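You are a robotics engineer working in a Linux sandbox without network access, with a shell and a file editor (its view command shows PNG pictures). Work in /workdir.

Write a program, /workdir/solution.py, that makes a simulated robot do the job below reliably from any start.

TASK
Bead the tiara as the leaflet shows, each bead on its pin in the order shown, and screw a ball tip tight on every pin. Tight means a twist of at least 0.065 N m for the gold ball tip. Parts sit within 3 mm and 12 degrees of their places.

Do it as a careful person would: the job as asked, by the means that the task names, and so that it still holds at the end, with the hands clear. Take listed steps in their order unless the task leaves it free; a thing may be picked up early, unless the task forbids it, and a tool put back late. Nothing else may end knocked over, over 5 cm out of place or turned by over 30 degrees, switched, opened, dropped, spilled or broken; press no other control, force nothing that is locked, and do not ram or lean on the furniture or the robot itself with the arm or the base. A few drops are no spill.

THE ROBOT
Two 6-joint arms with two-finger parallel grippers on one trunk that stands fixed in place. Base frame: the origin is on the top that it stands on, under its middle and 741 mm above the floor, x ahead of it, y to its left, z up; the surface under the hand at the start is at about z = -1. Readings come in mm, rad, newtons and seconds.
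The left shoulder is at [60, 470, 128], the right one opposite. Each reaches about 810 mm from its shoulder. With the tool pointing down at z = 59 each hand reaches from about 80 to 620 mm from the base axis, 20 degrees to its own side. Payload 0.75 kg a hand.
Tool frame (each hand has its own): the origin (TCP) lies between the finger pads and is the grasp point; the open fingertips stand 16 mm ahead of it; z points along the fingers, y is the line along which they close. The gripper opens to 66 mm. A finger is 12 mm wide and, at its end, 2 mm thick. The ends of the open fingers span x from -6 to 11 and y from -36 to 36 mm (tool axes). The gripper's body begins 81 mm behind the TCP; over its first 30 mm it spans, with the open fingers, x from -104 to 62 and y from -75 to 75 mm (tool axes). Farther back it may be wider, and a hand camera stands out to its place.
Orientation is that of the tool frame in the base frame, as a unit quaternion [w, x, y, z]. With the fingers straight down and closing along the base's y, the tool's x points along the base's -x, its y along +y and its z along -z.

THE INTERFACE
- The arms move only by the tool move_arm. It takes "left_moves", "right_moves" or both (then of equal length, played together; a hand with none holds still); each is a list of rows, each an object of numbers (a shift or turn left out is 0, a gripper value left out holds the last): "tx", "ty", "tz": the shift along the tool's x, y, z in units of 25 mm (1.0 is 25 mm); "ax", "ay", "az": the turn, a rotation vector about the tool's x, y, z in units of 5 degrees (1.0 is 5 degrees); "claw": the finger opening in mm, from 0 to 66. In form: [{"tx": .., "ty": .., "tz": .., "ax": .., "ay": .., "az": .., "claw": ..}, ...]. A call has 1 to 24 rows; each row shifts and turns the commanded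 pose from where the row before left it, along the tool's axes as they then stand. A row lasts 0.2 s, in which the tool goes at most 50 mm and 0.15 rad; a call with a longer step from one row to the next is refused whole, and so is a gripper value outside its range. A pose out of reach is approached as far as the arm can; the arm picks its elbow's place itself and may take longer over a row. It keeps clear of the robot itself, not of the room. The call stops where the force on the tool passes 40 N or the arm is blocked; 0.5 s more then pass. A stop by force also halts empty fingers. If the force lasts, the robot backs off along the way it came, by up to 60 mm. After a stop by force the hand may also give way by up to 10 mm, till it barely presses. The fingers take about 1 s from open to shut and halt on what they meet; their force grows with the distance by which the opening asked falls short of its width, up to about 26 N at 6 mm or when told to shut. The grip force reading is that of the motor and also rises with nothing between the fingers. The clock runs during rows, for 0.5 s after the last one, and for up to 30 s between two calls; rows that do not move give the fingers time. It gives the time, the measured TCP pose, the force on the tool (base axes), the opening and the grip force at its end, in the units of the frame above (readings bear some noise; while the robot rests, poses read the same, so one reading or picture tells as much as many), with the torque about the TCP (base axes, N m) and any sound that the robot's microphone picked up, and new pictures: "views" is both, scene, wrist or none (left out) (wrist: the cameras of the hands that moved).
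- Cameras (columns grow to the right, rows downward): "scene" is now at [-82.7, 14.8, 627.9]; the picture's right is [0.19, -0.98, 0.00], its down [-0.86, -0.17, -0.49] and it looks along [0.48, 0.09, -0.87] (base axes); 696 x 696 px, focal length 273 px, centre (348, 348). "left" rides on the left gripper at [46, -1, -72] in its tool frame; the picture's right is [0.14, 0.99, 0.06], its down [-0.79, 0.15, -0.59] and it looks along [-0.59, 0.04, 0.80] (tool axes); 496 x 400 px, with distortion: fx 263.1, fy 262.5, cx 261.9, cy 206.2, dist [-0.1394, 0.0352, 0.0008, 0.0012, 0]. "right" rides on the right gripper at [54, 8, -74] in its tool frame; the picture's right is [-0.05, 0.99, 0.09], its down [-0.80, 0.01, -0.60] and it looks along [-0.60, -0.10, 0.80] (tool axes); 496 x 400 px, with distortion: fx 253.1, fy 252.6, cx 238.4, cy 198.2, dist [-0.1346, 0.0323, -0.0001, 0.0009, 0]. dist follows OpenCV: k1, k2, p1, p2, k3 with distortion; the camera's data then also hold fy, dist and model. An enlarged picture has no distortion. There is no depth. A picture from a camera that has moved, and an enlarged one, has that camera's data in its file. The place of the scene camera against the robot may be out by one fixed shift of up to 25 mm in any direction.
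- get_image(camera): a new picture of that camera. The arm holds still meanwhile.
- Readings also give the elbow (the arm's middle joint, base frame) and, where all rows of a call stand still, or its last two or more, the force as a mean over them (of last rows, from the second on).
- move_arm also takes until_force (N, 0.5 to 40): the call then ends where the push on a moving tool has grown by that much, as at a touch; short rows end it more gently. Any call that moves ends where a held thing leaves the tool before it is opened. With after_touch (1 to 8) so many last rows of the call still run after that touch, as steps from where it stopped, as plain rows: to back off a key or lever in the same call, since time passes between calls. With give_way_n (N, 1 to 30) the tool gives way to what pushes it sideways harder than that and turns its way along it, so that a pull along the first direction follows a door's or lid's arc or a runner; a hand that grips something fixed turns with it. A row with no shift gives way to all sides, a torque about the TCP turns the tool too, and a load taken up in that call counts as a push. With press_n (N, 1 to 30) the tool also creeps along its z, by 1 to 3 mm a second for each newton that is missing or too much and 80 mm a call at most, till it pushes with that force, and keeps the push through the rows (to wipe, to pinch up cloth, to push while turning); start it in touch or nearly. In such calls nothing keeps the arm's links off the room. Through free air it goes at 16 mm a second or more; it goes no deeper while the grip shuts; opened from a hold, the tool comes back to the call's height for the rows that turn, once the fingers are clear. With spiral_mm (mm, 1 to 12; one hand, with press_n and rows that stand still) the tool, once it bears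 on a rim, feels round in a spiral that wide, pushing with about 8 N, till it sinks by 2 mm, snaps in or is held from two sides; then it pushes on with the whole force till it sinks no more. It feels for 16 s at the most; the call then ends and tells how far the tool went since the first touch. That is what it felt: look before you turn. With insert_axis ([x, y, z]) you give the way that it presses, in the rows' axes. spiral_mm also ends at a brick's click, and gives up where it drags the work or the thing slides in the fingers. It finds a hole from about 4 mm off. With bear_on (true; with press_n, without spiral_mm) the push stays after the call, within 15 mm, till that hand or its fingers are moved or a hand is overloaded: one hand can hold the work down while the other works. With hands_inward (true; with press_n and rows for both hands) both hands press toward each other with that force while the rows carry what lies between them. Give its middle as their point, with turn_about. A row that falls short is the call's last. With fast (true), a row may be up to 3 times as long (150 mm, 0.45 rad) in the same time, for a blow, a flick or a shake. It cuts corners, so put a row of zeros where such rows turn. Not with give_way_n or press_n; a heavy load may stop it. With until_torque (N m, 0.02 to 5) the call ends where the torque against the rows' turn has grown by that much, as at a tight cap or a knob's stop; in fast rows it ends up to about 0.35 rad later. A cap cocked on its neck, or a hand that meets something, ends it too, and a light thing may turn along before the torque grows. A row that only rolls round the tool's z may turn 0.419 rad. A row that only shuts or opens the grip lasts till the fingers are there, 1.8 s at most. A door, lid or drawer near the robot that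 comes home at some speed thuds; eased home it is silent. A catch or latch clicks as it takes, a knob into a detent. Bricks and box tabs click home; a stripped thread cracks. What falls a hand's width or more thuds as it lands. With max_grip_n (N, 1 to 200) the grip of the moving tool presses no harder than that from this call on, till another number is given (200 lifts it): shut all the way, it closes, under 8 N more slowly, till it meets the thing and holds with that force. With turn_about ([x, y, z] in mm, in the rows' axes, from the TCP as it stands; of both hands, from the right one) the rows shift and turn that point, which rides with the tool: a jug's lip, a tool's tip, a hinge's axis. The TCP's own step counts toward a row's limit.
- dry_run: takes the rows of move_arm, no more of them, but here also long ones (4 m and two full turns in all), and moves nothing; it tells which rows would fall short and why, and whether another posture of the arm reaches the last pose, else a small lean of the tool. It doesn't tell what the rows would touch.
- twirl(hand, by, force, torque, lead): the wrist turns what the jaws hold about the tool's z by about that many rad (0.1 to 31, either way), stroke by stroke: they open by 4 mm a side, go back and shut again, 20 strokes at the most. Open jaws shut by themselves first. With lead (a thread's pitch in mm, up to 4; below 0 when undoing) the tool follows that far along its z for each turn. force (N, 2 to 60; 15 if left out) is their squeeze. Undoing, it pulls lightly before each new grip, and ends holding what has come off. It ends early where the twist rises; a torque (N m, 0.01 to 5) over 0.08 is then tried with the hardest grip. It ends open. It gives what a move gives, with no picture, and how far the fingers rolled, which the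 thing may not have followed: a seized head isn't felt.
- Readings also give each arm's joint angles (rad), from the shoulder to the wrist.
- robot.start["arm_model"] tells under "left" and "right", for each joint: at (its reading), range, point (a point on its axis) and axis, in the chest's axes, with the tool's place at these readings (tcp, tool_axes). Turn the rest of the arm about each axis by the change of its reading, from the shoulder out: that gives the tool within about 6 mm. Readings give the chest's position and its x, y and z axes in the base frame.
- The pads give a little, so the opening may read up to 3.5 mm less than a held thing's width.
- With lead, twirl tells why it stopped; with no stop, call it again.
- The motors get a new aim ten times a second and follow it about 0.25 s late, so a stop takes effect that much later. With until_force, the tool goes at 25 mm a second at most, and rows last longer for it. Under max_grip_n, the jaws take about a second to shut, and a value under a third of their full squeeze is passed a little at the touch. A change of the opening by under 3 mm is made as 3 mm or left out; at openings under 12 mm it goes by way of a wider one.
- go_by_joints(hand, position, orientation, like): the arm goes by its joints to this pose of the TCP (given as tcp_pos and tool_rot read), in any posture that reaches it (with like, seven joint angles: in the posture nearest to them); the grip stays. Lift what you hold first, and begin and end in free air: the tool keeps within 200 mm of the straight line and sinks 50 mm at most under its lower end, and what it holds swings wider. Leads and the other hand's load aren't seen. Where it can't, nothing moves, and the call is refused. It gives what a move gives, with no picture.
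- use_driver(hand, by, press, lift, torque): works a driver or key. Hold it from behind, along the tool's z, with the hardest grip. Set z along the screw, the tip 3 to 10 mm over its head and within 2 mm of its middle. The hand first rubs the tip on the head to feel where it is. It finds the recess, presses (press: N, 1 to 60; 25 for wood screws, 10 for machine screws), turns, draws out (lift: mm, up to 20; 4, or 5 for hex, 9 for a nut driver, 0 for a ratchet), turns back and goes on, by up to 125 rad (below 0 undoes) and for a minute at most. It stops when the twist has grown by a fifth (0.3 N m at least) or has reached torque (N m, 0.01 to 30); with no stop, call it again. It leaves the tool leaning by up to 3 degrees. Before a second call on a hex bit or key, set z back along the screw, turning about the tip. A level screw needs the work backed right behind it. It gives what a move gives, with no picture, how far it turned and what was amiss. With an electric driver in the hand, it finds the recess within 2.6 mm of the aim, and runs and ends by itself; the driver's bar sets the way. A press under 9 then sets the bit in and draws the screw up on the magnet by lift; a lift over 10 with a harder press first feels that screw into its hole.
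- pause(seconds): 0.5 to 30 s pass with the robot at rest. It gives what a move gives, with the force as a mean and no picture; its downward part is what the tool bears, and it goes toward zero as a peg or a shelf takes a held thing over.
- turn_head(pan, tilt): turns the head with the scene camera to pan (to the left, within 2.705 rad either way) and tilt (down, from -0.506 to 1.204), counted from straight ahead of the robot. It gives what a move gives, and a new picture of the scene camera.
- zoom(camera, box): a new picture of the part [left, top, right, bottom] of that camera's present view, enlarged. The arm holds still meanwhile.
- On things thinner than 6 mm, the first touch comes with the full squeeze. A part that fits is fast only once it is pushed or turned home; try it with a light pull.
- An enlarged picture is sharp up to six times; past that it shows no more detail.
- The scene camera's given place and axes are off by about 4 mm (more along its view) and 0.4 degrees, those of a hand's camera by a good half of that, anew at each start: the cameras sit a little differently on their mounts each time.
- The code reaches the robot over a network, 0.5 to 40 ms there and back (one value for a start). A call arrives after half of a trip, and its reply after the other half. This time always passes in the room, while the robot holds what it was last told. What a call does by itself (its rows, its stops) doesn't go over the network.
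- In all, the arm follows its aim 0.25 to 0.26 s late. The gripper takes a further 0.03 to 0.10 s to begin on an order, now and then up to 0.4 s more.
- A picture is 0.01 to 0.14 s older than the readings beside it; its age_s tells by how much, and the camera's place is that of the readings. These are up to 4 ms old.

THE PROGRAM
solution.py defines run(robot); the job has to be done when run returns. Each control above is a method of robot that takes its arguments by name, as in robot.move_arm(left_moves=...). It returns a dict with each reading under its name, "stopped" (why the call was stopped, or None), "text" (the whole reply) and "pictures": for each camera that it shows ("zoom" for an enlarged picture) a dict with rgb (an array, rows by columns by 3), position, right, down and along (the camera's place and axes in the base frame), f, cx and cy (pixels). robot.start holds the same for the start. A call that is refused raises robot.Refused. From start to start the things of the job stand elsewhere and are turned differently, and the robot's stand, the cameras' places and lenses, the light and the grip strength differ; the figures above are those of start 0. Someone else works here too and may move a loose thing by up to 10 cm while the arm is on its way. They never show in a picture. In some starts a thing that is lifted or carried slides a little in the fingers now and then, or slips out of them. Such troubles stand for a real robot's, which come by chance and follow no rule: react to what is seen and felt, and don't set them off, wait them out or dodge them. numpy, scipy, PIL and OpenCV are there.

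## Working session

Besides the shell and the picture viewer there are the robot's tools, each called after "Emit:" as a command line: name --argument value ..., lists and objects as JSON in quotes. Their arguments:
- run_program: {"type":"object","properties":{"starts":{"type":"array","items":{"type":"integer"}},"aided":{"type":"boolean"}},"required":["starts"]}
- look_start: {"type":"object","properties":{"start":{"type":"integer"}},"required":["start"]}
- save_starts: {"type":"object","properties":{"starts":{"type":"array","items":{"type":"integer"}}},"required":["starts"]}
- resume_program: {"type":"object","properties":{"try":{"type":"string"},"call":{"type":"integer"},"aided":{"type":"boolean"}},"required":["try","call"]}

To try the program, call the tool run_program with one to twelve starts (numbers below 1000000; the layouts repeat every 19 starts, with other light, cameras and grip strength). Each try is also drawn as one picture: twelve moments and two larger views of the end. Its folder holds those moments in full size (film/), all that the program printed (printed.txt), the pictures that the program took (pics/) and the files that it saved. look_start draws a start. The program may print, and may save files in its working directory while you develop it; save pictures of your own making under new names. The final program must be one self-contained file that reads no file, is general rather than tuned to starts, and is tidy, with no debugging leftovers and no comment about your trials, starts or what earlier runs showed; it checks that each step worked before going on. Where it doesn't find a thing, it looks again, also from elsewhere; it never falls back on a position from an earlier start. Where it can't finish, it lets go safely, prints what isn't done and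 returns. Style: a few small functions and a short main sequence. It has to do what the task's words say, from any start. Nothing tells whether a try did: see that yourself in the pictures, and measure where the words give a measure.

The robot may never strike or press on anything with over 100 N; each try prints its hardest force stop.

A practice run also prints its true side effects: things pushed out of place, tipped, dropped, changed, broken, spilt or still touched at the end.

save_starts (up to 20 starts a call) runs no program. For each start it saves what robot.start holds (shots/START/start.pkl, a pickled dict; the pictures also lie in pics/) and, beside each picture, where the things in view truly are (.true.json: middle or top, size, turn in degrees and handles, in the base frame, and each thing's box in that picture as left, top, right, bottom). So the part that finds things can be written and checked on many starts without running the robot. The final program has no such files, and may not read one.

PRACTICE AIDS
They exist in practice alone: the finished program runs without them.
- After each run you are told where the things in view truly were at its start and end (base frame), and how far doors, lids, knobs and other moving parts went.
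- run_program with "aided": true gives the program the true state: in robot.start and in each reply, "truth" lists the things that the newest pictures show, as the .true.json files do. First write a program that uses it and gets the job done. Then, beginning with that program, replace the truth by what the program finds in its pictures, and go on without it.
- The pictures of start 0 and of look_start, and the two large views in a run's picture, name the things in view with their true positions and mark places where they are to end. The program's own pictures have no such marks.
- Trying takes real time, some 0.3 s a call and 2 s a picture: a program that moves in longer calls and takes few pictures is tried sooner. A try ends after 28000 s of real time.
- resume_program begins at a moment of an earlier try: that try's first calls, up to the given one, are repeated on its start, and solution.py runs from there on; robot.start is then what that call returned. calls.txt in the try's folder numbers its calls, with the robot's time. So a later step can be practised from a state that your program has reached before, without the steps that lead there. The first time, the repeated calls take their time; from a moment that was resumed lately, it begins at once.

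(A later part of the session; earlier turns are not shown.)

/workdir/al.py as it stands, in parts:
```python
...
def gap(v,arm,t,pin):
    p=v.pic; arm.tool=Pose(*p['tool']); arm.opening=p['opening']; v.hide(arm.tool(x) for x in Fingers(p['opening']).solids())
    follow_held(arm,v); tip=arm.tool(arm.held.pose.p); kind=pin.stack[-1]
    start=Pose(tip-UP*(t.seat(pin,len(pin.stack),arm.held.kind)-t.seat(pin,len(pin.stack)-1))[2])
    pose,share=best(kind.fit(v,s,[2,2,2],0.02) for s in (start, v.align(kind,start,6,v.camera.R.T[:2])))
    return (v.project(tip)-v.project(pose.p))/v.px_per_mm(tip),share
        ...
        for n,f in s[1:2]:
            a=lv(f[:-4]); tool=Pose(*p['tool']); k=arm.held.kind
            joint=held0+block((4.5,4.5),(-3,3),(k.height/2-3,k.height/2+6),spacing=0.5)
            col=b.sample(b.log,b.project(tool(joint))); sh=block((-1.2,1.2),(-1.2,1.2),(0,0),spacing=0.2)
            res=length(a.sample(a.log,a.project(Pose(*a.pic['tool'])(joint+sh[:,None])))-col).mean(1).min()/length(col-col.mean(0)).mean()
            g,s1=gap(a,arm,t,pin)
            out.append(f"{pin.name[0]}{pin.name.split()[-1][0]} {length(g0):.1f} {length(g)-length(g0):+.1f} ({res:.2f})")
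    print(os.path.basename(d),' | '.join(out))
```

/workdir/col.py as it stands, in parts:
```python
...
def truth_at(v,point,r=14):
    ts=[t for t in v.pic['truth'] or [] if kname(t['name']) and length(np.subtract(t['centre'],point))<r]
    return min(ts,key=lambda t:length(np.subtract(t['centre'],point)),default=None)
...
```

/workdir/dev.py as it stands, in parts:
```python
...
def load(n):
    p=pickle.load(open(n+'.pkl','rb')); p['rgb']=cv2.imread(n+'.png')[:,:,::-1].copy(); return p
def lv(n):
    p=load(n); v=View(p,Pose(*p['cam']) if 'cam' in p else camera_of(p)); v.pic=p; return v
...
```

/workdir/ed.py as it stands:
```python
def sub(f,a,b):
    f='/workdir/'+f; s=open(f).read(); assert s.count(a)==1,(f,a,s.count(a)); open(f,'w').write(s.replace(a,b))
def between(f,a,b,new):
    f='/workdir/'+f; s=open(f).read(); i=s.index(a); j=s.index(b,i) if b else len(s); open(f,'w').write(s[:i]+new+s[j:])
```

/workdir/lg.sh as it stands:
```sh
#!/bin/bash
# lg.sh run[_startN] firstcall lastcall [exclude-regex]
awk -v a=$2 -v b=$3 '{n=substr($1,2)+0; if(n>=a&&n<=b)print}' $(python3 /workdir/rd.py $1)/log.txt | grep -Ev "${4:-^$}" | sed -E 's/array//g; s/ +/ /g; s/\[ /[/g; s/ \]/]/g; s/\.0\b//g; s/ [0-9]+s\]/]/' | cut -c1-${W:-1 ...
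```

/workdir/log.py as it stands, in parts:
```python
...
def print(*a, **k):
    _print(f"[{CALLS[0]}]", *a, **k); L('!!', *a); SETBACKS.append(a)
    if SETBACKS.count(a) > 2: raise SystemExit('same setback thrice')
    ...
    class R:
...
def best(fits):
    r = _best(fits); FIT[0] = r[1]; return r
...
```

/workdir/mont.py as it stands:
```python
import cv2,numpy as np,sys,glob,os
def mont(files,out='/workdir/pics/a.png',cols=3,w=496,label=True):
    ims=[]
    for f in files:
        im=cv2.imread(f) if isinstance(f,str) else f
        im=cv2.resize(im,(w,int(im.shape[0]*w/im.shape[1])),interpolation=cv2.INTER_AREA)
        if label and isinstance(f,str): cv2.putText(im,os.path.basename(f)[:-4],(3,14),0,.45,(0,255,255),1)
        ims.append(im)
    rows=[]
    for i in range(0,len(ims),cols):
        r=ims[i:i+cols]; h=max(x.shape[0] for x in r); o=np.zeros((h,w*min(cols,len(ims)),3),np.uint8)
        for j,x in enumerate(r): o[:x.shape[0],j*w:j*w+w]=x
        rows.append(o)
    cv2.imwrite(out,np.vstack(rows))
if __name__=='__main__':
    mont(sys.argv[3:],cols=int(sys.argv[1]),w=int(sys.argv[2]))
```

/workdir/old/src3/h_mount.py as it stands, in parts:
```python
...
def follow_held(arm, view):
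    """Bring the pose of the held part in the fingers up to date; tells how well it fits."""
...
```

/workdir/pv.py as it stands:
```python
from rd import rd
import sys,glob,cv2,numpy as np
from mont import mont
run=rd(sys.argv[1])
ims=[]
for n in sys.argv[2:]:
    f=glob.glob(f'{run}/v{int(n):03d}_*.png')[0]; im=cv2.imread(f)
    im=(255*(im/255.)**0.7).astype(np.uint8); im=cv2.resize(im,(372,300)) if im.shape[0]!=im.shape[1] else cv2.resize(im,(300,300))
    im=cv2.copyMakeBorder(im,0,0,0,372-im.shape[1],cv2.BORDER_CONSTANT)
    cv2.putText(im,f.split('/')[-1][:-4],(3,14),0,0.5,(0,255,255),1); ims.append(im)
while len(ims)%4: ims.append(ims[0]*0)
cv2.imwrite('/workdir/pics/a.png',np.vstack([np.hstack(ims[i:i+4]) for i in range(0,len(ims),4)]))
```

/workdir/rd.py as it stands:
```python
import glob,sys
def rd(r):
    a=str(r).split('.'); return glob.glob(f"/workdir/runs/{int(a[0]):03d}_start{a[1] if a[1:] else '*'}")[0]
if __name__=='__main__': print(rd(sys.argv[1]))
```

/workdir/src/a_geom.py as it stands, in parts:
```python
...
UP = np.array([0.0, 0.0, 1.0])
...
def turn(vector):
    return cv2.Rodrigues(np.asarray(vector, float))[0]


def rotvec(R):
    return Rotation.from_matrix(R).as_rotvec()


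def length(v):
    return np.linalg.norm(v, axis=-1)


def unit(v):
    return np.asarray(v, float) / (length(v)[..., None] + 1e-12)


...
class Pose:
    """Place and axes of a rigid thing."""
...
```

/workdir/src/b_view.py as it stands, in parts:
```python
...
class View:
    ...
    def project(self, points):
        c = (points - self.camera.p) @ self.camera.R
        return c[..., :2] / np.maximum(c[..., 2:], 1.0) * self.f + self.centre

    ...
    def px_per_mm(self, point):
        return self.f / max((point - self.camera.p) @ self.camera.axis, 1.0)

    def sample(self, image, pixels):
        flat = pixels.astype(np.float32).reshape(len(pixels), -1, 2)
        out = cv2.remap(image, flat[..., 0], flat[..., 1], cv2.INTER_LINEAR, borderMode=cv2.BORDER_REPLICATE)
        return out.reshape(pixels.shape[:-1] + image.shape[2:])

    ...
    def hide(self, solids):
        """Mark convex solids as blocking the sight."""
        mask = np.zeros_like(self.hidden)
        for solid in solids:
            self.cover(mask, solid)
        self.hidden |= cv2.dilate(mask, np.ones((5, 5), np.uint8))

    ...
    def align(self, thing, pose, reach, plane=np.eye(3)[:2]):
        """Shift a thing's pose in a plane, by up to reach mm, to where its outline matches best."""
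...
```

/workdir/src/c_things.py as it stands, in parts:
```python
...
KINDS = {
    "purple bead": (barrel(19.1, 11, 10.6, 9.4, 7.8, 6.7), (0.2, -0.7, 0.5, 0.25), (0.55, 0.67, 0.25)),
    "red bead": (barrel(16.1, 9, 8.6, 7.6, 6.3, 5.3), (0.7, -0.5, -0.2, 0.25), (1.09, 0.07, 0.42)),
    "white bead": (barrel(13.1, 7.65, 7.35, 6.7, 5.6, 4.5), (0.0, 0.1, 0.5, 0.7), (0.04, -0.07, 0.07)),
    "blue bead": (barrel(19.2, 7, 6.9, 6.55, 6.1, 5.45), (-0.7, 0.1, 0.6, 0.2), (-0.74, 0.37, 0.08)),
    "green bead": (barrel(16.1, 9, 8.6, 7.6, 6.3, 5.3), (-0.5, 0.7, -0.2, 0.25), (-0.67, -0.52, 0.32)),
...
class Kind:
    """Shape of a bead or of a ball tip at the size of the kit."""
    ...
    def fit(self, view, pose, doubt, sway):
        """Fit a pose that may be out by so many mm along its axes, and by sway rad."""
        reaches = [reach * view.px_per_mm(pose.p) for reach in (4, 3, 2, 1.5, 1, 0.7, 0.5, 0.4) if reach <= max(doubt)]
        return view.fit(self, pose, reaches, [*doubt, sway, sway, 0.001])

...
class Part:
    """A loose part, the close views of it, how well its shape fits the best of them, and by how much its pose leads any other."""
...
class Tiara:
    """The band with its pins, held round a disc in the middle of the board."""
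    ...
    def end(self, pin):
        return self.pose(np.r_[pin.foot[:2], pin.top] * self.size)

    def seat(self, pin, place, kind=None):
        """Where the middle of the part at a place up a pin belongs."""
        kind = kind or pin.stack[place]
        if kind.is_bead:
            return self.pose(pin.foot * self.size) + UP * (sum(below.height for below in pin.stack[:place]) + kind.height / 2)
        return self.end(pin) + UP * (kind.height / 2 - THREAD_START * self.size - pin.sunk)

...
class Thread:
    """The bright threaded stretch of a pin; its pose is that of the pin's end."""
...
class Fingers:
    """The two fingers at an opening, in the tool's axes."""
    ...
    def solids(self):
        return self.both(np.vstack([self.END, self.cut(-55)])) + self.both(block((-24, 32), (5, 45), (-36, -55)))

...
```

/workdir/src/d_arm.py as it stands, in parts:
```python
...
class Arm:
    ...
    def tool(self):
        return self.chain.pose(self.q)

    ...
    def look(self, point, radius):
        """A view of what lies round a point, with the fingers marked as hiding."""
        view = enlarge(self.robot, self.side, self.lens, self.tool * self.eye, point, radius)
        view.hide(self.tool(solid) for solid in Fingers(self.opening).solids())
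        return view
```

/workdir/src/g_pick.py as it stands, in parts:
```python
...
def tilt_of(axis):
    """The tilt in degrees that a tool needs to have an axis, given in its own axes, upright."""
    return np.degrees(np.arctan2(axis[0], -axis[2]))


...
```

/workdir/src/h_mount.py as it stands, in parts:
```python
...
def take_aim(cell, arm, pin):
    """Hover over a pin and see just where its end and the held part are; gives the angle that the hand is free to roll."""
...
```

```bash
cd /workdir && python3 - <<'E'
from ed import *
between('al.py',"            a=lv(f[:-4]); tool","            g,s1=gap(a","            a=lv(f[:-4])\n")
sub('al.py',"({res:.2f})","({min(s0,s1):.1f})")
sub('al.py',"best(kind.fit(v,s,[2,2,2],0.02) for s in (start, v.align(kind,start,6,v.camera.R.T[:2])))","best(kind.fit(v,s,[2,2,2],0.02) for s in (start, Pose(t.seat(pin,len(pin.stack)-1))))")
E
python3 al.py '03[5-8]' | cut -c5-
```

```text
start38 li 8.4 +0.1 (0.8) | ri 8.6 +0.5 (0.9) | ro 9.1 +1.5 (0.8) | lo 9.6 -1.2 (0.9) | cc 8.6 +0.9 (0.9)
start39 li 6.9 +0.1 (0.9) | ri 7.2 +0.1 (0.9) | ro 8.6 +0.6 (0.8) | lo 8.3 -0.3 (0.9) | cc 7.4 +0.2 (0.9)
start41 li 8.8 +0.1 (0.8) | ri 8.1 +0.3 (0.9) | ro 9.0 +1.0 (0.9) | lo 9.6 -0.5 (0.8) | cc 9.4 -0.0 (0.8)
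start42 li 7.6 +0.1 (0.7) | ri 7.2 +0.1 (0.8) | ro 8.3 +1.4 (0.8) | lo 8.6 -0.7 (0.9) | cc 8.0 +0.2 (0.8)
start44 li 8.1 -0.0 (0.9) | ri 7.5 +0.3 (0.8) | ro 7.9 +0.7 (1.0) | lo 9.0 -0.5 (0.9) | cc 8.5 +0.2 (0.9)
start75 
start43 li 8.4 +0.1 (0.7) | ri 8.7 +0.2 (0.8) | ro 9.6 +1.2 (0.8) | lo 8.9 -0.8 (0.8) | lo 10.3 +0.8 (0.2)
start46 li 7.4 +0.1 (0.8) | ri 8.4 -0.1 (0.9) | ro 9.2 +0.8 (0.8) | lo 8.1 +0.0 (0.9) | cc 9.3 +0.1 (0.8)
start47 li 7.4 +0.0 (0.8) | ri 8.1 +0.5 (0.9) | ro 10.1 +0.9 (0.8) | lo 8.2 -0.1 (0.8) | cc 9.2 -0.0 (0.9)
start48 li 7.7 +0.1 (0.9) | ri 7.4 +0.1 (0.9) | ro 7.3 +0.4 (0.7) | lo 7.9 +0.2 (1.0) | cc 8.3 +0.0 (0.9)
start49 li 8.1 +0.0 (0.8) | ri 8.4 +0.5 (0.7) | ro 8.8 +0.7 (0.7) | lo 8.7 -0.1 (0.9) | cc 9.2 -0.3 (0.8)
start50 li 7.4 +0.1 (0.8) | ri 7.5 -0.2 (0.8) | ro 7.2 +0.8 (0.8) | lo 9.1 -0.3 (0.9) | cc 8.1 +0.1 (0.8)
start52 li 8.1 +0.2 (0.8) | ri 8.0 +0.4 (0.8) | ro 8.7 +0.9 (0.7) | lo 8.3 -0.1 (0.8) | cc 8.9 -0.5 (0.9)
start53 li 7.9 +0.0 (0.8) | ri 7.1 +0.1 (0.9) | ro 8.9 +0.9 (0.9) | lo 8.7 +0.0 (0.9) | cc 8.3 -0.1 (0.9)
start54 li 8.0 +0.0 (0.8) | ri 7.5 +0.0 (0.9) | ro 8.0 +1.0 (0.8) | lo 8.6 +0.0 (0.9) | cc 7.8 +0.0 (0.9)
start74 li 8.8 +0.1 (0.7) | ri 8.7 +0.2 (0.9) | ro 9.6 +0.4 (0.9) | lo 9.1 -0.4 (0.9) | cc 8.6 -0.1 (0.8)
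start94 li 7.3 +0.0 (0.9) | ri 7.9 +0.1 (0.9) | ro 8.6 +0.5 (0.9) | lo 8.0 +0.1 (0.9) | cc 8.6 +0.0 (0.9)
start43 lo 9.9 +2.5 (0.8)
start43 lo 9.4 +2.1 (0.8) | lo 14.1 +3.1 (0.8) | lo 9.8 -0.3 (0.8) | lo 9.2 -0.9 (0.8)
```

```bash
cd /workdir && python3 - <<'E'
from ed import *
between('src/h_mount.py','    tiara, bead, view = cell.tiara, pin.stack[-1]','    return length(view.project(tip)','''    view, seat = arm.look(cell.tiara.end(pin), 24), cell.tiara.seat(pin, len(pin.stack) - 1)
    follow_held(arm, view)
    tip = arm.tool(arm.held.pose.p)
    lift = tip - cell.tiara.seat(pin, len(pin.stack), arm.held.kind)
    pose, _ = best(pin.stack[-1].fit(view, Pose(start), [2] * 3, 0.02) for start in (seat, seat + lift))
''')
E
for x in "36.94 318 420" "36.46 200 215" "36.48 75 88" ; do echo "== $x"; W=150 ./lg.sh $x 'learn|survey'; done
```

```text
== 36.94 318 420
[318 v79] enter 0 misses [0.8 -0.7 0.1] [-0.3 0.4 -0.8] [0.5 -0. 3.7] F [-0.1, 3.7, 6.2]
[318 v79] slide False [-0.3 0.4 -0.8] [0.5 -0. 3.7] F [-0.1, 3.7, 6.2]
[321 v80] held 1.02 [2.8 0. 12.1] moved [0. 0. 0.] lean 1 az -115 true[1.6 0.4 -0.5] tilt 178 yaw 36
[321 v80] tiara 0.94 moved [0.1 -0.1 0.] 0.1 true[-4.6 0.1 -2.] tilt 0 yaw -90
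[326 v80] enter 1.2 misses [-0.6 -0.5 -0.2] [-0.5 0.4 -1.6] [-0.8 0.1 3.6] F [0.6, 0.1, 4.1]
[326 v80] slide False [-0.5 0.4 -1.6] [-0.8 0.1 3.6] F [0.6, 0.1, 4.1]
[329 v81] held 1.07 [2.8 0. 12.1] moved [-0. -0. -0.] lean 1 az -75 true[1.9 0.7 -1.] tilt 179 yaw 35
[329 v81] tiara 0.95 moved [-0. 0.1 0.] -0 true[-4.5 0. -2.] tilt 0 yaw -90
[334 v81] enter -1.2 misses [1.1 -0.5 1.] [1. -1.1 -0.2] [0. -0. 1.2] F [0.7, -1.5, 1.5]
[336 v81] slide True [0.2 -0.1 0.5] [1.2 -0.5 1.] F [1.3, -1.2, 1.5]
[338 v82] top None 0.41 None
[338 v82] !! blue bead for the centre pin: the blue bead is not seen on the centre pin
[350 v90] top None 0.21 None
[352 v91] top None 0.25 None
[357 v93] plan left tilt 42 phi 42 open 18 direct 
[363 v94] take True (([2.8, -0. , 7.4]), 11.3, 32.8)
[365 v95] held 0.83 [2.4 0. 7.3] moved [-0.4 0. -0.2] lean 0 az 86 true[4.3 1.6 -0.2] tilt 179 yaw 178
[365 v95] tiara 0.52 moved [1.1 -0.3 -0.] 0 true[-0.2 1.8 -2.] tilt 0 yaw -91
[370 v95] enter 0 misses [-0.3 -0.5 0.7] [-0. -0.6 -0.7] [0.4 -0.4 3.4] F [0.4, 0.2, 6.7]
[371 v95] slide False [0.4 -0.4 3.4] [0.4 -0.4 7.8] F [-1.5, -3.9, 18.1]
[374 v96] held 0.85 [2.4 0. 7.2] moved [0. 0. -0.1] lean 0 az 75 true[4.7 1.4 -0.2] tilt 179 yaw 178
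[374 v96] tiara 0.52 moved [-0.2 -0.3 0.] -0.1 true[-0. 2.1 -2.] tilt 0 yaw -91
[379 v96] enter 0 misses [-0.2 -0.7 1.] [1.1 -0.3 -0.6] [0.8 -0.4 3.3] F [0.3, -6.6, 12.5]
[380 v96] slide False [0.8 -0.4 3.3] [0.7 -0.3 7.7] F [0.3, -4.8, 16]
[383 v97] held 0.83 [2.4 0. 7.2] moved [0. -0. -0.] lean 1 az 34 true[4.8 2.4 -0.2] tilt 178 yaw 177
[383 v97] tiara 0.54 moved [0.5 -0.2 -0.] -0 true[-0.5 2.2 -2.] tilt 0 yaw -91
[388 v97] enter 1.2 misses [0.6 -0. 0.8] [0.7 0.6 -0.] [-0.2 1.1 3.2] F [-0.2, -3.8, 10.9]
[389 v97] slide False [-0.2 1.1 3.2] [-0. 0.9 7.6] F [0.4, -2.5, 16.9]
[392 v98] held 0.85 [2.5 0. 7.1] moved [0. -0. -0.] lean 0 az -12 true[4.1 1.7 0.2] tilt 178 yaw 177
[392 v98] tiara 0.53 moved [-0.1 0.3 0.] -0 true[-0.4 1.9 -2.] tilt 0 yaw -91
[397 v98] enter -1.2 misses [0.5 1.6 -0.4] [0.4 0.9 1.6] [0.4 0.1 3.] F [0.7, -0.1, 6.1]
[398 v98] slide False [0.4 0.1 3.] [0.4 -0.1 7.6] F [0.4, -5, 16.9]
[399 v98] !! blue bead for the centre pin: the blue bead does not go onto the centre pin
[402 v99] held 0.89 [2.6 0.1 7.1] moved [0.1 0.1 -0.] lean 1 az 87 true[2.5 1.3 -1.] tilt 178 yaw -93
[406 v99] set down [227.2 58.9 25.1] lean 1 az 47
[416 v107] top None 0.23 None
[418 v108] top None 0.19 None
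== 36.46 200 215
[200 v55] slide False [-1.3 0.2 2.9] [-0.3 0.7 13.2] F [-0.9, -5.3, 18]
[203 v56] held 0.85 [2.9 -0.1 10.5] moved [-0.3 -0. -0.2] lean 0 az 63 true[-0.7 -0.7 -1.2] tilt 166 yaw 173
[203 v56] tiara 0.64 moved [-2. -0.1 -0.1] 0.5 true[-2.4 -1.4 -1.1] tilt 0 yaw -90
[208 v56] enter 0 misses [0.5 0.8 0.4] [0.4 0.7 0.1] [0.2 -0.1 1.1] F [0.4, 0.8, 0.9]
[210 v56] slide False [0.8 -0. 2.] [1.4 0.8 13.1] F [-2.6, -7.3, 16.9]
[213 v57] held 0.83 [3.5 -0.1 10.8] moved [0.5 -0. 0.3] lean 13 az 149 true[-1.3 -1. -0.5] tilt 167 yaw 173
[213 v57] tiara 0.63 moved [0.3 1. -0.] 0.8 true[-1.6 -1.2 -1.1] tilt 0 yaw -89
[213 v57] !! blue bead for the right outer pin: the blue bead is held badly for the right outer pin
[215 v58] held 0.99 [3.5 -0.1 10.7] moved [-0. -0. -0.1] lean 8 az 131 true[-1.4 -1. 0.4] tilt 171 yaw 158
== 36.48 75 88
[78 v30] plan left tilt 23 phi -54 open 22 direct 
[84 v31] take True (([3.6, 0. , 10.6]), 11.5, 23.9)
[87 v32] held 0.79 [4.4 0. 11.1] moved [0.8 0. 0.5] lean 13 az -119 true[-1.3 -2.2 -0.1] tilt 166 yaw 37
[87 v32] tiara 0.63 moved [0.1 -1.7 -0.1] 0.9 true[-3.5 -1.6 -0.4] tilt 0 yaw -84
[87 v32] !! blue bead for the left outer pin: the blue bead is held badly for the left outer pin
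```

```bash
cd /workdir && cat pt.py; W=150 ./lg.sh 36.94 0 317 'learn|survey' | grep -E "calib|STEP|plan|slide|tiara|held" | cut -c1-110 | tail -42; python3 pt.py 36.94 80 95
```

```text
# sight_top views with the fitted outline
from col import *
run=sys.argv[1]; d=rd(run); c=Cell(FakeRobot(d+'/start.pkl')); ims=[]
def getv(run,n):
    f=glob.glob(f'{rd(run)}/v{int(n):03d}_*.pkl')[0]; v=lv(f[:-4]); v.name=f.split('/')[-1][:-4]; v.hidden=np.unpackbits(v.pic['hidden'])[:v.hidden.size].reshape(v.hidden.shape)*255; return v
for n in sys.argv[2:]:
    v=getv(run,n); p=v.pic
    T=p['tiara']; c.tiara.pose=c.bench.kit=Pose(T[0],T[1]); c.tiara.size=T[2]; K={n:Kind(n,T[2]) for n in KINDS}
    for pin,s in zip(c.tiara.pins,T[3]): pin.stack=[K[n] for n in s]
    pin=min(c.tiara.pins,key=lambda q:length((c.tiara.end(q)-p['point'])[:2])); kind,seat=pin.stack[-1],p['point']
    pose, share = best(kind.fit(v, start, [3, 3, 0.1], 0.01) for start in (Pose(seat), v.align(kind, Pose(seat), 7)))
    im=cv2.resize(draw(v,kind,pose,crop=1.9,gamma=.7),(370,370)); cv2.putText(im,f'{n} {share:.2f}',(3,14),0,.5,(0,255,255)); ims.append(im)
mont(ims,cols=4,w=370)
[147 v43] tiara 0.53 moved [-1.1 -0.5 0.] -0.2 true[1.4 1.6 -2.] tilt 0 yaw -91
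[154 v43] slide True [0.5 0.2 2.1] [0.1 -0.4 1.1] F [-0.6, 0, 1.1]
[157 v44] STEP blue bead right outer
[165 v47] plan left tilt 35 phi -54 open 18 direct 
[174 v49] held 0.96 [2.1 0.3 12.] moved [-0.6 0.3 -0.3] lean 1 az -135 true[3.1 1.5 -0.] tilt 1 yaw 52
[174 v49] tiara 0.82 moved [0.9 1.8 -0.1] -0.4 true[0.5 -0.3 -1.9] tilt 0 yaw -92
[181 v49] slide True [-0.6 -1.5 1.1] [-0.7 -1.5 2.4] F [1.6, -2, 1.4]
[184 v50] STEP white bead right inner
[188 v52] plan left tilt 0 phi 0 open 24 direct 
[196 v54] held 0.79 [3.2 0. 8.3] moved [0.1 0. -0.3] lean 1 az -73 true[3.6 1.2 -1.] tilt 0 yaw 16
[196 v54] tiara 0.68 moved [-0.4 -1.5 0.1] -0.2 true[1.9 1.2 -2.] tilt 0 yaw -91
[203 v54] slide True [-0.4 -0.2 0.2] [-0.4 0.7 -1.7] F [-0.4, 0.9, 1.8]
[206 v55] STEP white bead centre
[210 v57] plan left tilt 0 phi 0 open 20 direct 
[218 v59] held 0.83 [4.9 0.1 9.8] moved [0.1 0.1 -0.8] lean 1 az -74 true[3.3 1.4 -1.4] tilt 1 yaw 60
[218 v59] tiara 0.63 moved [0.8 1. -0.] -0.1 true[0.1 0.1 -2.] tilt 0 yaw -91
[223 v59] slide False [1.2 -0.1 -0.9] [1.7 0.8 4.7] F [-0.1, 0.6, 12.5]
[226 v60] held 0.80 [5. 0.1 9.7] moved [0.1 -0. -0.2] lean 0 az -24 true[3.2 1.4 -2.] tilt 1 yaw 60
[226 v60] tiara 0.66 moved [0. -0.1 0.] -0 true[0.1 0.2 -2.] tilt 0 yaw -91
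[233 v60] slide True [-0.7 -0.3 0.7] [-0.4 -1.1 0.7] F [0.3, 0.1, 2.2]
[236 v61] STEP white bead left inner
[240 v63] plan left tilt 0 phi 0 open 24 direct 
[248 v65] held 0.71 [3. 0.1 10.9] moved [-0. 0.1 -0.1] lean 0 az -79 true[2.3 1.4 -1.9] tilt 1 yaw 76
[248 v65] tiara 0.49 moved [0. -0.6 0.] -0.5 true[1. 0.7 -2.] tilt 0 yaw -91
[255 v65] slide True [0.2 -0.3 -0.2] [-0.5 0.5 -0.5] F [-0.3, -0.7, 1.8]
[258 v66] STEP red bead centre
[262 v68] plan left tilt 0 phi 0 open 26 direct 
[270 v70] held 0.83 [4.3 0. 8.7] moved [0.1 0. -0.1] lean 0 az -52 true[2.9 1.3 -0.7] tilt 0 yaw -163
[270 v70] tiara 0.49 moved [-0.2 -1.4 -0.] 0 true[0.3 2.1 -2.] tilt 0 yaw -92
[275 v70] slide False [0.3 -0. -0.9] [1.4 -1. 4.1] F [-0.5, 0.2, 11.2]
[278 v71] held 0.77 [4.4 -0. 8.4] moved [0.1 -0. -0.3] lean 1 az -28 true[3.2 1.1 -1.2] tilt 2 yaw -162
[278 v71] tiara 0.55 moved [-0.3 -0. -0.] -0 true[0.6 2.1 -2.] tilt 0 yaw -92
[285 v71] slide True [-0.1 -1. 0.6] [-0.9 -1.5 1.2] F [0, 0.2, 1.8]
[288 v72] STEP blue bead centre
[295 v75] plan left tilt 29 phi -60 open 22 direct 
[303 v77] held 1.01 [2.8 -0.1 12.1] moved [-0.7 -0.1 -0.4] lean 0 az -150 true[1. 0.5 -0.5] tilt 178 yaw 35
[303 v77] tiara 0.94 moved [5. 1.1 -0.] 0 true[-4.5 -0. -2.] tilt 0 yaw -90
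[305 v78] held 0.99 [2.8 -0. 12.1] moved [-0. 0. -0.] lean 0 az -73 true[1. 0.3 -0.5] tilt 178 yaw 35
[305 v78] tiara 0.95 moved [0.1 -0.1 -0.] 0.1 true[-4.6 0.1 -2.] tilt 0 yaw -90
[310 v78] slide False [-0.1 -0.6 1.3] [-0. -0.1 3.6] F [0.1, 1.9, 7.7]
[313 v79] held 0.99 [2.8 0. 12.1] moved [-0. 0. 0.] lean 1 az -89 true[1.5 0.4 -1.] tilt 178 yaw 35
[313 v79] tiara 0.92 moved [-0.1 0.2 -0.] -0.1 true[-4.5 -0. -2.] tilt 0 yaw -90
```

View /workdir/pics/a.png

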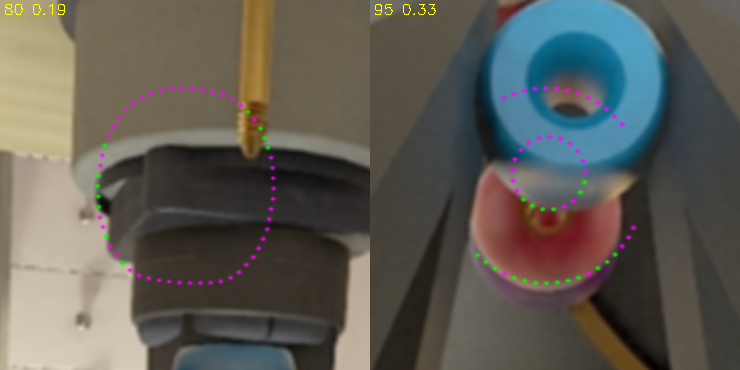

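```bash
cd /workdir && cat > st.py <<'E'
import re,glob,sys,numpy as np,collections
rows=[]; stage=collections.Counter()
vec=lambda s:np.array([float(x) for x in re.findall(r'-?\d+\.?\d*',s)])
for f in sorted(glob.glob('/workdir/runs/'+sys.argv[1]+'*/log.txt')):
    cur=None; sd=None; last=None
    for l in open(f):
        m=re.search(r'STEP (\w+) \w+ (.*)',l)
        if m: kind,pin=m.groups()
        m=re.search(r'learn \S+ +\S+ .*tilt (\d+)',l)
        if m: last=int(m[1])
        m=re.search(r'plan (\w+) tilt (-?\d+) phi (-?\d+) open \d+ (\w+)',l)
        if m:
            if sd is not None: stage[kind, sd<20, last<15 or last>165]+=1; sd=None
            cur=dict(run=f.split('/')[-2].replace('_start','.')[1:],kind=kind,pin=pin,phi=int(m[3]),tries='',err=[],call=l.split()[0][1:])
            if m[4]=='direct': rows.append(cur)
        m=re.search(r'set down .* lean (\d+)',l)
        if m: sd=int(m[1])
        if cur is None: continue
        m=re.search(r' held .*true(\[.*?\])',l)
        if m: h=vec(m[1])
        m=re.search(r' tiara .*true(\[.*?\])',l)
        if m: t=vec(m[1])
        if ' slide ' in l: cur['tries']+='+' if 'True' in l else '-'; cur['err'].append(h-t)
        if '!!' in l: cur['tries']+='B' if 'badly' in l else 'D' if 'not seen on' in l else '!'
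rows=[r for r in rows if r['kind']!='ball' and r['tries']]
for lo,hi in ((-99,-50),(-49,-35),(-34,-15),(-14,14),(15,30),(31,50),(51,99)):
    rs=[r for r in rows if lo<=r['phi']<=hi]
    print(lo,hi,len(rs),'first ok',sum(r['tries']=='+' for r in rs),'|',' '.join(f"{r['run']}@{r['call']}:{r['kind'][0]}{r['pin'].split()[-1][0]}{r['tries']}" for r in rs if r['tries']!='+'))
print(sorted(stage.items()))
E
python3 st.py '03[3-6]'
```

```text
-99 -50 27 first ok 11 | 34.55@86:bo-+ 35.39@169:bo-+ 35.41@118:bo---+ 35.75@115:bo! 35.75@137:bo! 35.75@179:bo! 35.75@222:bo! 35.75@261:bo+D!! 36.46@184:bo--B 36.48@78:boB 36.48@178:bo--+D 36.54@170:boB 36.54@201:bo--+D 36.54@254:bo! 36.74@154:bo---+ 36.94@295:bc---+D
-49 -35 10 first ok 5 | 34.56@95:bo!!! 35.41@211:bo-+ 35.75@93:bo! 36.49@104:bo---+ 36.54@78:bo---+
-34 -15 1 first ok 1 | 
-14 14 143 first ok 132 | 34.55@430:rc---+ 35.39@272:rc-+ 36.48@306:wi-+ 36.48@338:rc-+ 36.50@217:wi---+ 36.53@130:ri-+ 36.54@398:bc-+ 36.94@60:pc-+ 36.94@210:wc-+ 36.94@262:rc-+ 36.94@422:bc-+
15 30 2 first ok 2 | 
31 50 8 first ok 6 | 36.47@80:bo+D 36.94@357:bc----!
51 99 6 first ok 5 | 34.40@308:bc-+
[(('ball', False, False), 6), (('ball', True, False), 2), (('ball', True, True), 16), (('blue', False, False), 9), (('blue', True, False), 3), (('blue', True, True), 15), (('purple', True, True), 2), (('red', True, True), 1), (('white', True, True), 1)]
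```

```bash
cd /workdir && for x in "36.47 80 99" "36.50 217 256" "34.55 430 470" ; do echo "== $x"; W=130 ./lg.sh $x 'learn|survey|slide False'; done; python3 pv.py 36.47 32 33 ; cp pics/a.png pics/b.png
```

```text
== 36.47 80 99
[80 v30] plan right tilt -39 phi 48 open 23 direct 
[87 v31] take True (([1.8, 0. , 11.2]), 12.1, 33.4)
[89 v32] held 0.83 [2.3 -0.1 11.3] moved [0.6 -0.1 0.1] lean 1 az 62 true[-7.5 3.2 -1.] tilt 180 yaw 8
[89 v32] tiara 0.58 moved [1.2 -1. 0.] 0.4 true[-9.2 2.8 -0.8] tilt 0 yaw -93
[94 v32] enter 0 misses [-0.2 0. 0.] [0.6 0. -1.9] [-0.4 -1. -2.1] F [-3.9, -3, 1.1]
[96 v32] slide True [1.2 0.9 1.2] [0.6 0.9 0.2] F [-0.1, 0.2, 1.1]
[98 v33] top None 0.67 true[-6.7 4.6 -0.4] tilt 180 yaw 8
[98 v33] !! blue bead for the left outer pin: the blue bead is not seen on the left outer pin
== 36.50 217 256
[217 v62] plan right tilt -6 phi -6 open 23 direct 
[224 v63] take True (([3.9, 0. , 10.8]), 12.9, 24.2)
[226 v64] held 0.95 [4.1 -0. 10.9] moved [0.3 -0. 0.1] lean 1 az -86 true[4.5 2.7 -2.3] tilt 1 yaw 152
[226 v64] tiara 0.78 moved [0.7 1.5 0.] 0.2 true[4.2 2.3 -0.7] tilt 0 yaw -89
[231 v64] enter 0 misses [0.2 -2.1 -4.1] [1.4 0.8 2.] [1.7 3.1 5.] F [1.7, 3.5, 10]
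[234 v65] held 0.74 [3.9 0.2 10.3] moved [-0.3 0.2 -0.7] lean 25 az 74 true[5. 3.5 -1.8] tilt 20 yaw 144
[234 v65] tiara 0.77 moved [0.3 -0.3 -0.] 0.4 true[4. 1.7 -0.7] tilt 0 yaw -89
[236 v66] held 0.78 [3.9 -0. 10.] moved [-0. -0.2 -0.2] lean 0 az -14 true[4.7 3.6 -1.2] tilt 5 yaw 144
[236 v66] tiara 0.72 moved [0.1 -0.1 0.] -0.3 true[3.9 1.7 -0.7] tilt 0 yaw -89
[241 v66] enter 0 misses [1.5 -0.4 0.4] [1.5 -0.3 -0.8] [1.7 1.3 6.9] F [-1, -3.5, 8.4]
[244 v67] held 0.78 [3.9 -0. 10.1] moved [0. -0. 0.] lean 1 az -24 true[4.8 3.6 -1.4] tilt 6 yaw 144
[244 v67] tiara 0.72 moved [-0.6 0.6 -0.] -0.4 true[3.5 2. -0.7] tilt 0 yaw -90
[249 v67] enter 1.2 misses [-0.8 -0.1 -1.1] [-0.3 0.7 -0.5] [0.4 4. 6.2] F [0.1, 1.8, 7.4]
[252 v68] held 0.78 [3.9 -0. 10.] moved [-0. 0. -0.] lean 0 az -20 true[5.5 3.9 -1.2] tilt 4 yaw 143
[252 v68] tiara 0.71 moved [-0.4 0.1 0.] -0.9 true[3.9 1.7 -0.7] tilt 0 yaw -91
== 34.55 430 470
[430 v147] plan left tilt 0 phi 0 open 28 direct 
[436 v148] take True (([2.6, -0. , 8.1]), 18, 33)
[438 v149] held 0.90 [2.9 -0. 8.1] moved [0.3 -0. -0.] lean 0 az -80 true[0.1 2.8 -2.9] tilt 0 yaw 146
[438 v149] tiara 0.54 moved [0.5 -2. -0.] 0 true[-2.6 4.6 -3.1] tilt 0 yaw -92
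[443 v149] enter 0 misses [1.7 -0.5 0.4] [0. 0.5 0.9] [-1.1 -0.1 3.5] F [-0.5, 0.7, 7.3]
[446 v150] held 0.90 [3.1 0. 7.8] moved [0.2 0. -0.3] lean 1 az -111 true[0.8 2.6 -3.] tilt 0 yaw 146
[446 v150] tiara 0.60 moved [-0.8 0.7 -0.] -0.2 true[-1.8 2.8 -3.1] tilt 0 yaw -92
[451 v150] enter 0 misses [0. 0.8 -2.7] [1.7 -0.7 -1.2] [1.7 -0.3 6.] F [3.3, -7.6, 3.8]
[454 v151] held 0.92 [3.2 0.1 7.5] moved [0.2 0.1 -0.3] lean 1 az -89 true[0.5 2.4 -3.9] tilt 1 yaw 147
[454 v151] tiara 0.51 moved [0.4 0.4 0.] -0.1 true[-2.2 2.4 -3.1] tilt 0 yaw -92
[459 v151] enter 1.2 misses [0.2 0.1 0.1] [-0.3 -0.6 -2.1] [-1. -0.7 4.7] F [2.1, -5.1, 2.8]
[462 v152] held 0.95 [3.3 0.1 7.5] moved [0. -0. -0.] lean 0 az -86 true[0.2 1.6 -3.6] tilt 1 yaw 147
[462 v152] tiara 0.53 moved [-0.4 -0.4 -0.] -0.1 true[-1.8 2.8 -3.1] tilt 0 yaw -92
[467 v152] enter -1.2 misses [0.3 0.3 0.4] [0.1 0.5 -1.9] [-0.6 -0.3 2.7] F [2.4, -7.2, 0.5]
[469 v152] slide True [-1.4 0. -0.6] [0.1 -0.5 3.1] F [0.4, -0.7, 1.4]
```

```bash
cd /workdir && python3 pv.py 36.47 32 33 33 33; cp pics/a.png pics/b.png; python3 pv.py 36.50 64 66 67 68; cp pics/a.png pics/c.png; python3 pv.py 34.55 149 150 151 152; python3 -c "
import cv2,numpy as np
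cv2.imwrite('pics/a.png',np.vstack([cv2.imread('pics/%s.png'%n) for n in 'bca']))"; W=130 ./lg.sh 36.47 99 125 'learn|survey|slide False'
```

```text
[109 v41] top (([-0.4, 1.6, 0.]), 'in tool', ([-3.8, 2.2, 65.3])) 0.74 true[-6.7 4.6 -0.4] tilt 180 yaw 8
[110 v42] top (([-0.4, 1.6, 0.]), 'in tool', ([-3.9, 2.2, 65.3])) 0.73 true[-6.7 4.6 -0.4] tilt 180 yaw 8
[110 v42] STEP red bead left inner
[115 v44] plan right tilt 6 phi 6 open 27 direct 
[123 v45] take True (([3.6, 0. , 8.5]), 17.2, 33.5)
[125 v46] held 0.87 [3.5 -0.1 8.2] moved [-0.1 -0.1 -0.3] lean 1 az 25 true[-5.2 2.8 -2.5] tilt 1 yaw 179
[125 v46] tiara 0.60 moved [-0.5 1.8 -0.] -0.5 true[-7.7 2.9 -0.7] tilt 0 yaw -94
```

View /workdir/pics/a.png

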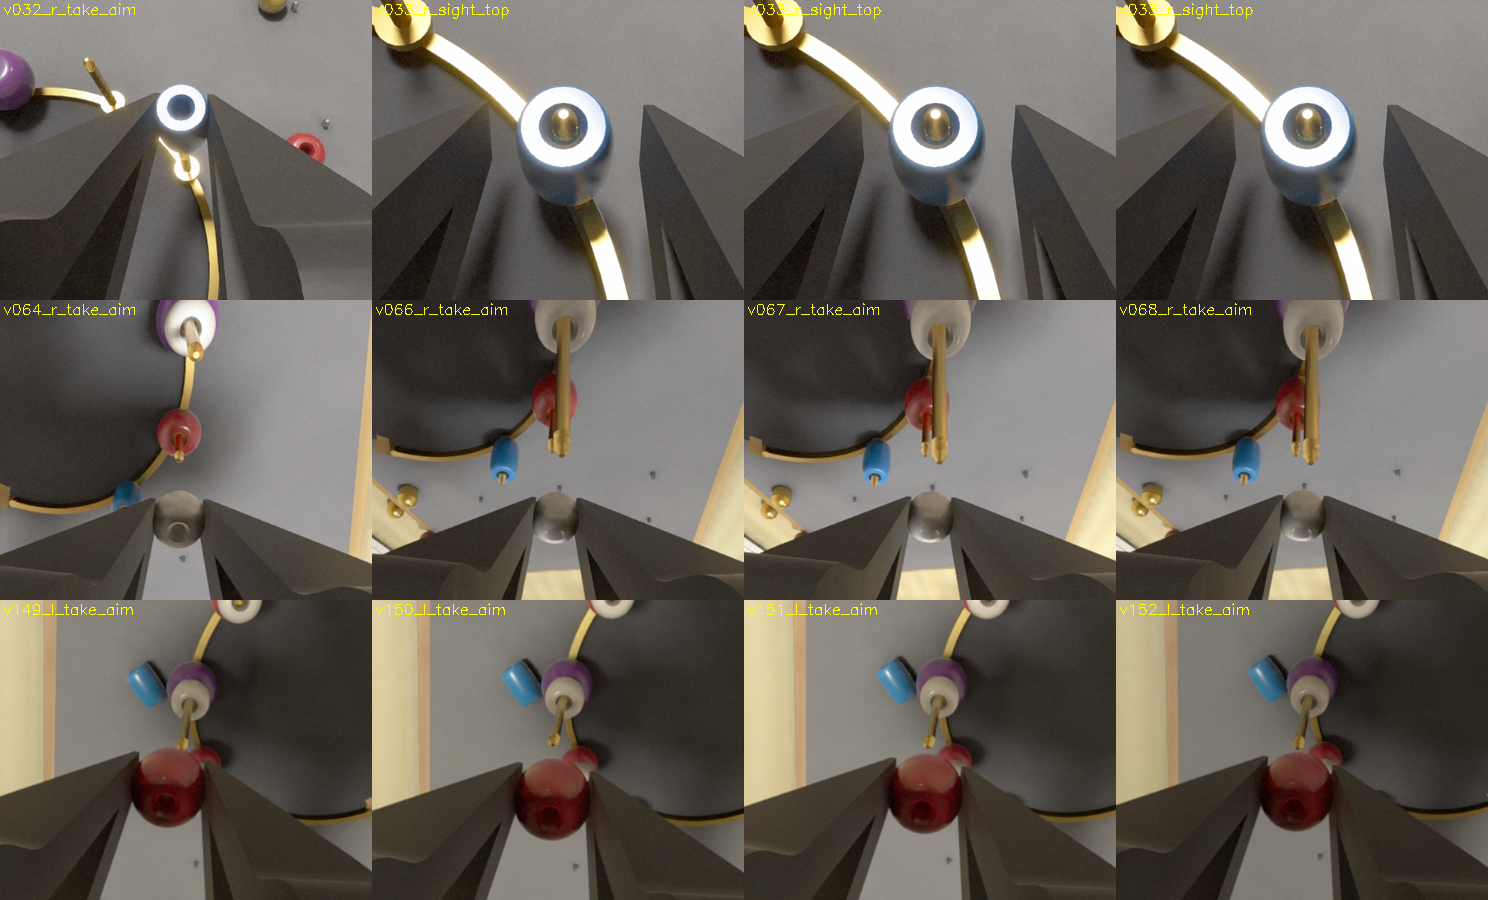

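```bash
cd /workdir && cat > aim.py <<'E'
from col import *
from multiprocessing import Pool
def fit_t(t,v,doubt,z):
    scale=v.px_per_mm(t.pose.p+UP*30); now=Pose([*t.pose.p[:2],z],turn(UP*rotvec(t.pose.R)[2]))
    return best(v.fit(t,s,scale*np.array([2,1.5,1,.7,.6]),doubt) for s in (now,v.align(t,now,8)))
def one(f):
    v=lv(f[:-4]); p=v.pic; h=p['held']
    if h[0]=='ball tip' or not p['truth']: return
    T=p['tiara']; t=Tiara(); t.pose=Pose(T[0],T[1]); t.size=T[2]; K={n:Kind(n,T[2]) for n in KINDS}
    for pin,st in zip(t.pins,T[3]): pin.stack=[K[n] for n in st]
    pin=min(t.pins,key=lambda q:length(t.end(q)-p['point']))
    class arm: tool=Pose(*p['tool']); opening=p['opening']; held=Part(K[h[0]],h[1])
    arm.held.pose=Pose(h[1],h[2]); v.hide(arm.tool(x) for x in Fingers(p['opening']).solids())
    try: follow_held(arm,v)
    except Setback: return
    he=arm.tool(arm.held.pose.p); th=truth_at(v,he,14); tb=[x for x in p['truth'] if x['name'].endswith('band')]
    if not th or not tb: return
    end=np.r_[pin.foot[:2],pin.top]*t.size
    te=tb[0]['centre']+turn(UP*np.radians(tb[0]['yaw']+90))@(end-np.array([-16.8,0,46])*t.size); rel=te-th['centre']
    out=[]
    for d in ([3,3,.4,.002,.002,.03],[3,3,1.2,.002,.002,.03],[3,3,1.2,.01,.01,.03],[3,3,1.2,.03,.03,.03]):
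        pose,s=fit_t(t,v,d,T[0][2]); out.append(pose(end)-he-rel)
        if d[2:4]==[1.2,.002]: e0=pose(end)
    thr=Thread(t.size)
    for d in ([1,1,.001],[1,1,1]):
        st=v.align(thr,Pose(e0),2.5,*([v.camera.R.T[:2]] if d[2]==1 else [])); pose,s=v.fit(thr,st,v.px_per_mm(st.p)*np.array([.7,.5,.4]),d+[.001]*3)
        ok=s>.3 and v.sample(v.hidden,v.project(pose(thr.solid))).mean()<=60
        out.append((pose.p if ok else e0)-he-rel)
    u=unit(np.cross(arm.tool.R[:,1],UP)); B=np.array([u,np.cross(UP,u),UP])
    return f,pin.name,tilt_of(arm.held.pose.axis),np.array(out)@B.T
if __name__=='__main__':
    fs=[f for f in sorted(glob.glob('/workdir/runs/03[4-6]*/v*take_aim.pkl')) if 'start75' not in f and 'start56' not in f]
    R=[r for r in Pool(2).map(one,fs) if r]; pickle.dump(R,open('aim.pkl','wb'))
E
time python3 aim.py; cat > t2.py <<'E'
import pickle,numpy as np
np.set_printoptions(precision=2,suppress=True,linewidth=160)
R=pickle.load(open('aim.pkl','rb'))
for nm,sel in (('centre',lambda r:r[1]=='centre' and abs(r[2])<20),('inner',lambda r:'inner' in r[1] and abs(r[2])<20),('outer',lambda r:'outer' in r[1] and abs(r[2])<20),('neg',lambda r:r[2]<-20),('pos',lambda r:r[2]>20)):
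    E=np.array([r[3] for r in R if sel(r)]); print(nm,len(E))
    for k in range(E.shape[1]): print('   ',k,E[:,k].mean(0),E[:,k].std(0),np.percentile(np.hypot(*E[:,k,:2].T),[50,90,100]))
E
python3 t2.py
```

```text
centre 68
    0 [ 0.16  0.05 -0.13] [1.03 0.92 1.02] [1.18 1.96 4.01]
    1 [ 0.15  0.04 -0.12] [1.   0.92 1.01] [1.2  1.96 3.78]
    2 [ 0.14  0.01 -0.14] [1.03 0.88 1.01] [1.12 1.94 3.87]
    3 [-0.02 -0.14 -0.42] [1.01 0.83 1.02] [1.12 1.85 3.88]
    4 [ 0.17 -0.07 -0.12] [0.89 0.82 1.01] [1.01 1.56 3.8 ]
    5 [ 0.16 -0.07 -0.11] [0.9  0.83 1.02] [1.03 1.56 3.8 ]
inner 74
    0 [ 0.25  0.01 -0.31] [0.85 0.79 0.84] [1.01 1.77 2.54]
    1 [ 0.22  0.01 -0.29] [0.86 0.78 0.85] [1.04 1.71 2.52]
    2 [ 0.31  0.02 -0.41] [0.87 0.8  0.86] [1.07 1.71 2.61]
    3 [ 0.25 -0.   -0.75] [0.92 0.9  0.94] [1.18 1.81 2.72]
    4 [ 0.25 -0.03 -0.29] [0.94 0.79 0.85] [1.03 1.64 4.45]
    5 [ 0.23 -0.03 -0.28] [0.91 0.79 0.89] [1.02 1.67 3.88]
outer 14
    0 [ 0.21  0.   -0.13] [0.87 1.   0.61] [0.93 2.07 3.01]
    1 [ 0.21  0.01 -0.14] [0.86 1.   0.6 ] [0.92 2.07 2.99]
    2 [ 0.18 -0.01 -0.18] [0.87 1.02 0.59] [0.94 2.09 2.9 ]
    3 [ 0.23 -0.02 -0.68] [0.84 1.15 0.47] [1.08 2.09 3.23]
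    4 [ 0.43 -0.03 -0.14] [0.84 1.01 0.6 ] [0.92 2.07 2.99]
    5 [ 0.37 -0.03 -0.04] [0.8  1.02 0.71] [0.92 2.07 2.99]
neg 58
    0 [1.36 0.05 0.04] [2.4  0.74 0.74] [2.28 4.46 5.17]
    1 [1.14 0.04 0.17] [2.23 0.74 0.72] [2.02 4.18 5.15]
    2 [1.16 0.03 0.05] [2.22 0.72 0.71] [2.03 4.12 5.13]
    3 [ 1.32  0.08 -0.09] [2.19 0.69 0.73] [1.85 4.35 4.99]
    4 [1.92 0.06 0.17] [2.84 0.64 0.72] [2.69 6.23 7.2 ]
    5 [1.15 0.08 0.52] [2.22 0.69 0.69] [1.97 4.14 5.12]
pos 22
    0 [0.02 0.35 0.31] [1.39 1.55 1.16] [1.54 3.26 3.73]
    1 [0.02 0.33 0.31] [1.38 1.55 1.18] [1.5  3.26 3.76]
    2 [0.01 0.27 0.28] [1.38 1.56 1.17] [1.5  3.26 3.75]
    3 [0.08 0.24 0.18] [1.42 1.59 1.2 ] [1.6  3.27 3.78]
    4 [-0.04  0.32  0.31] [1.42 1.42 1.18] [1.59 3.   3.76]
    5 [0.04 0.22 0.3 ] [1.43 1.57 1.15] [1.69 3.26 3.76]
real	0m46.443s
user	1m28.759s
sys	0m1.336s
```

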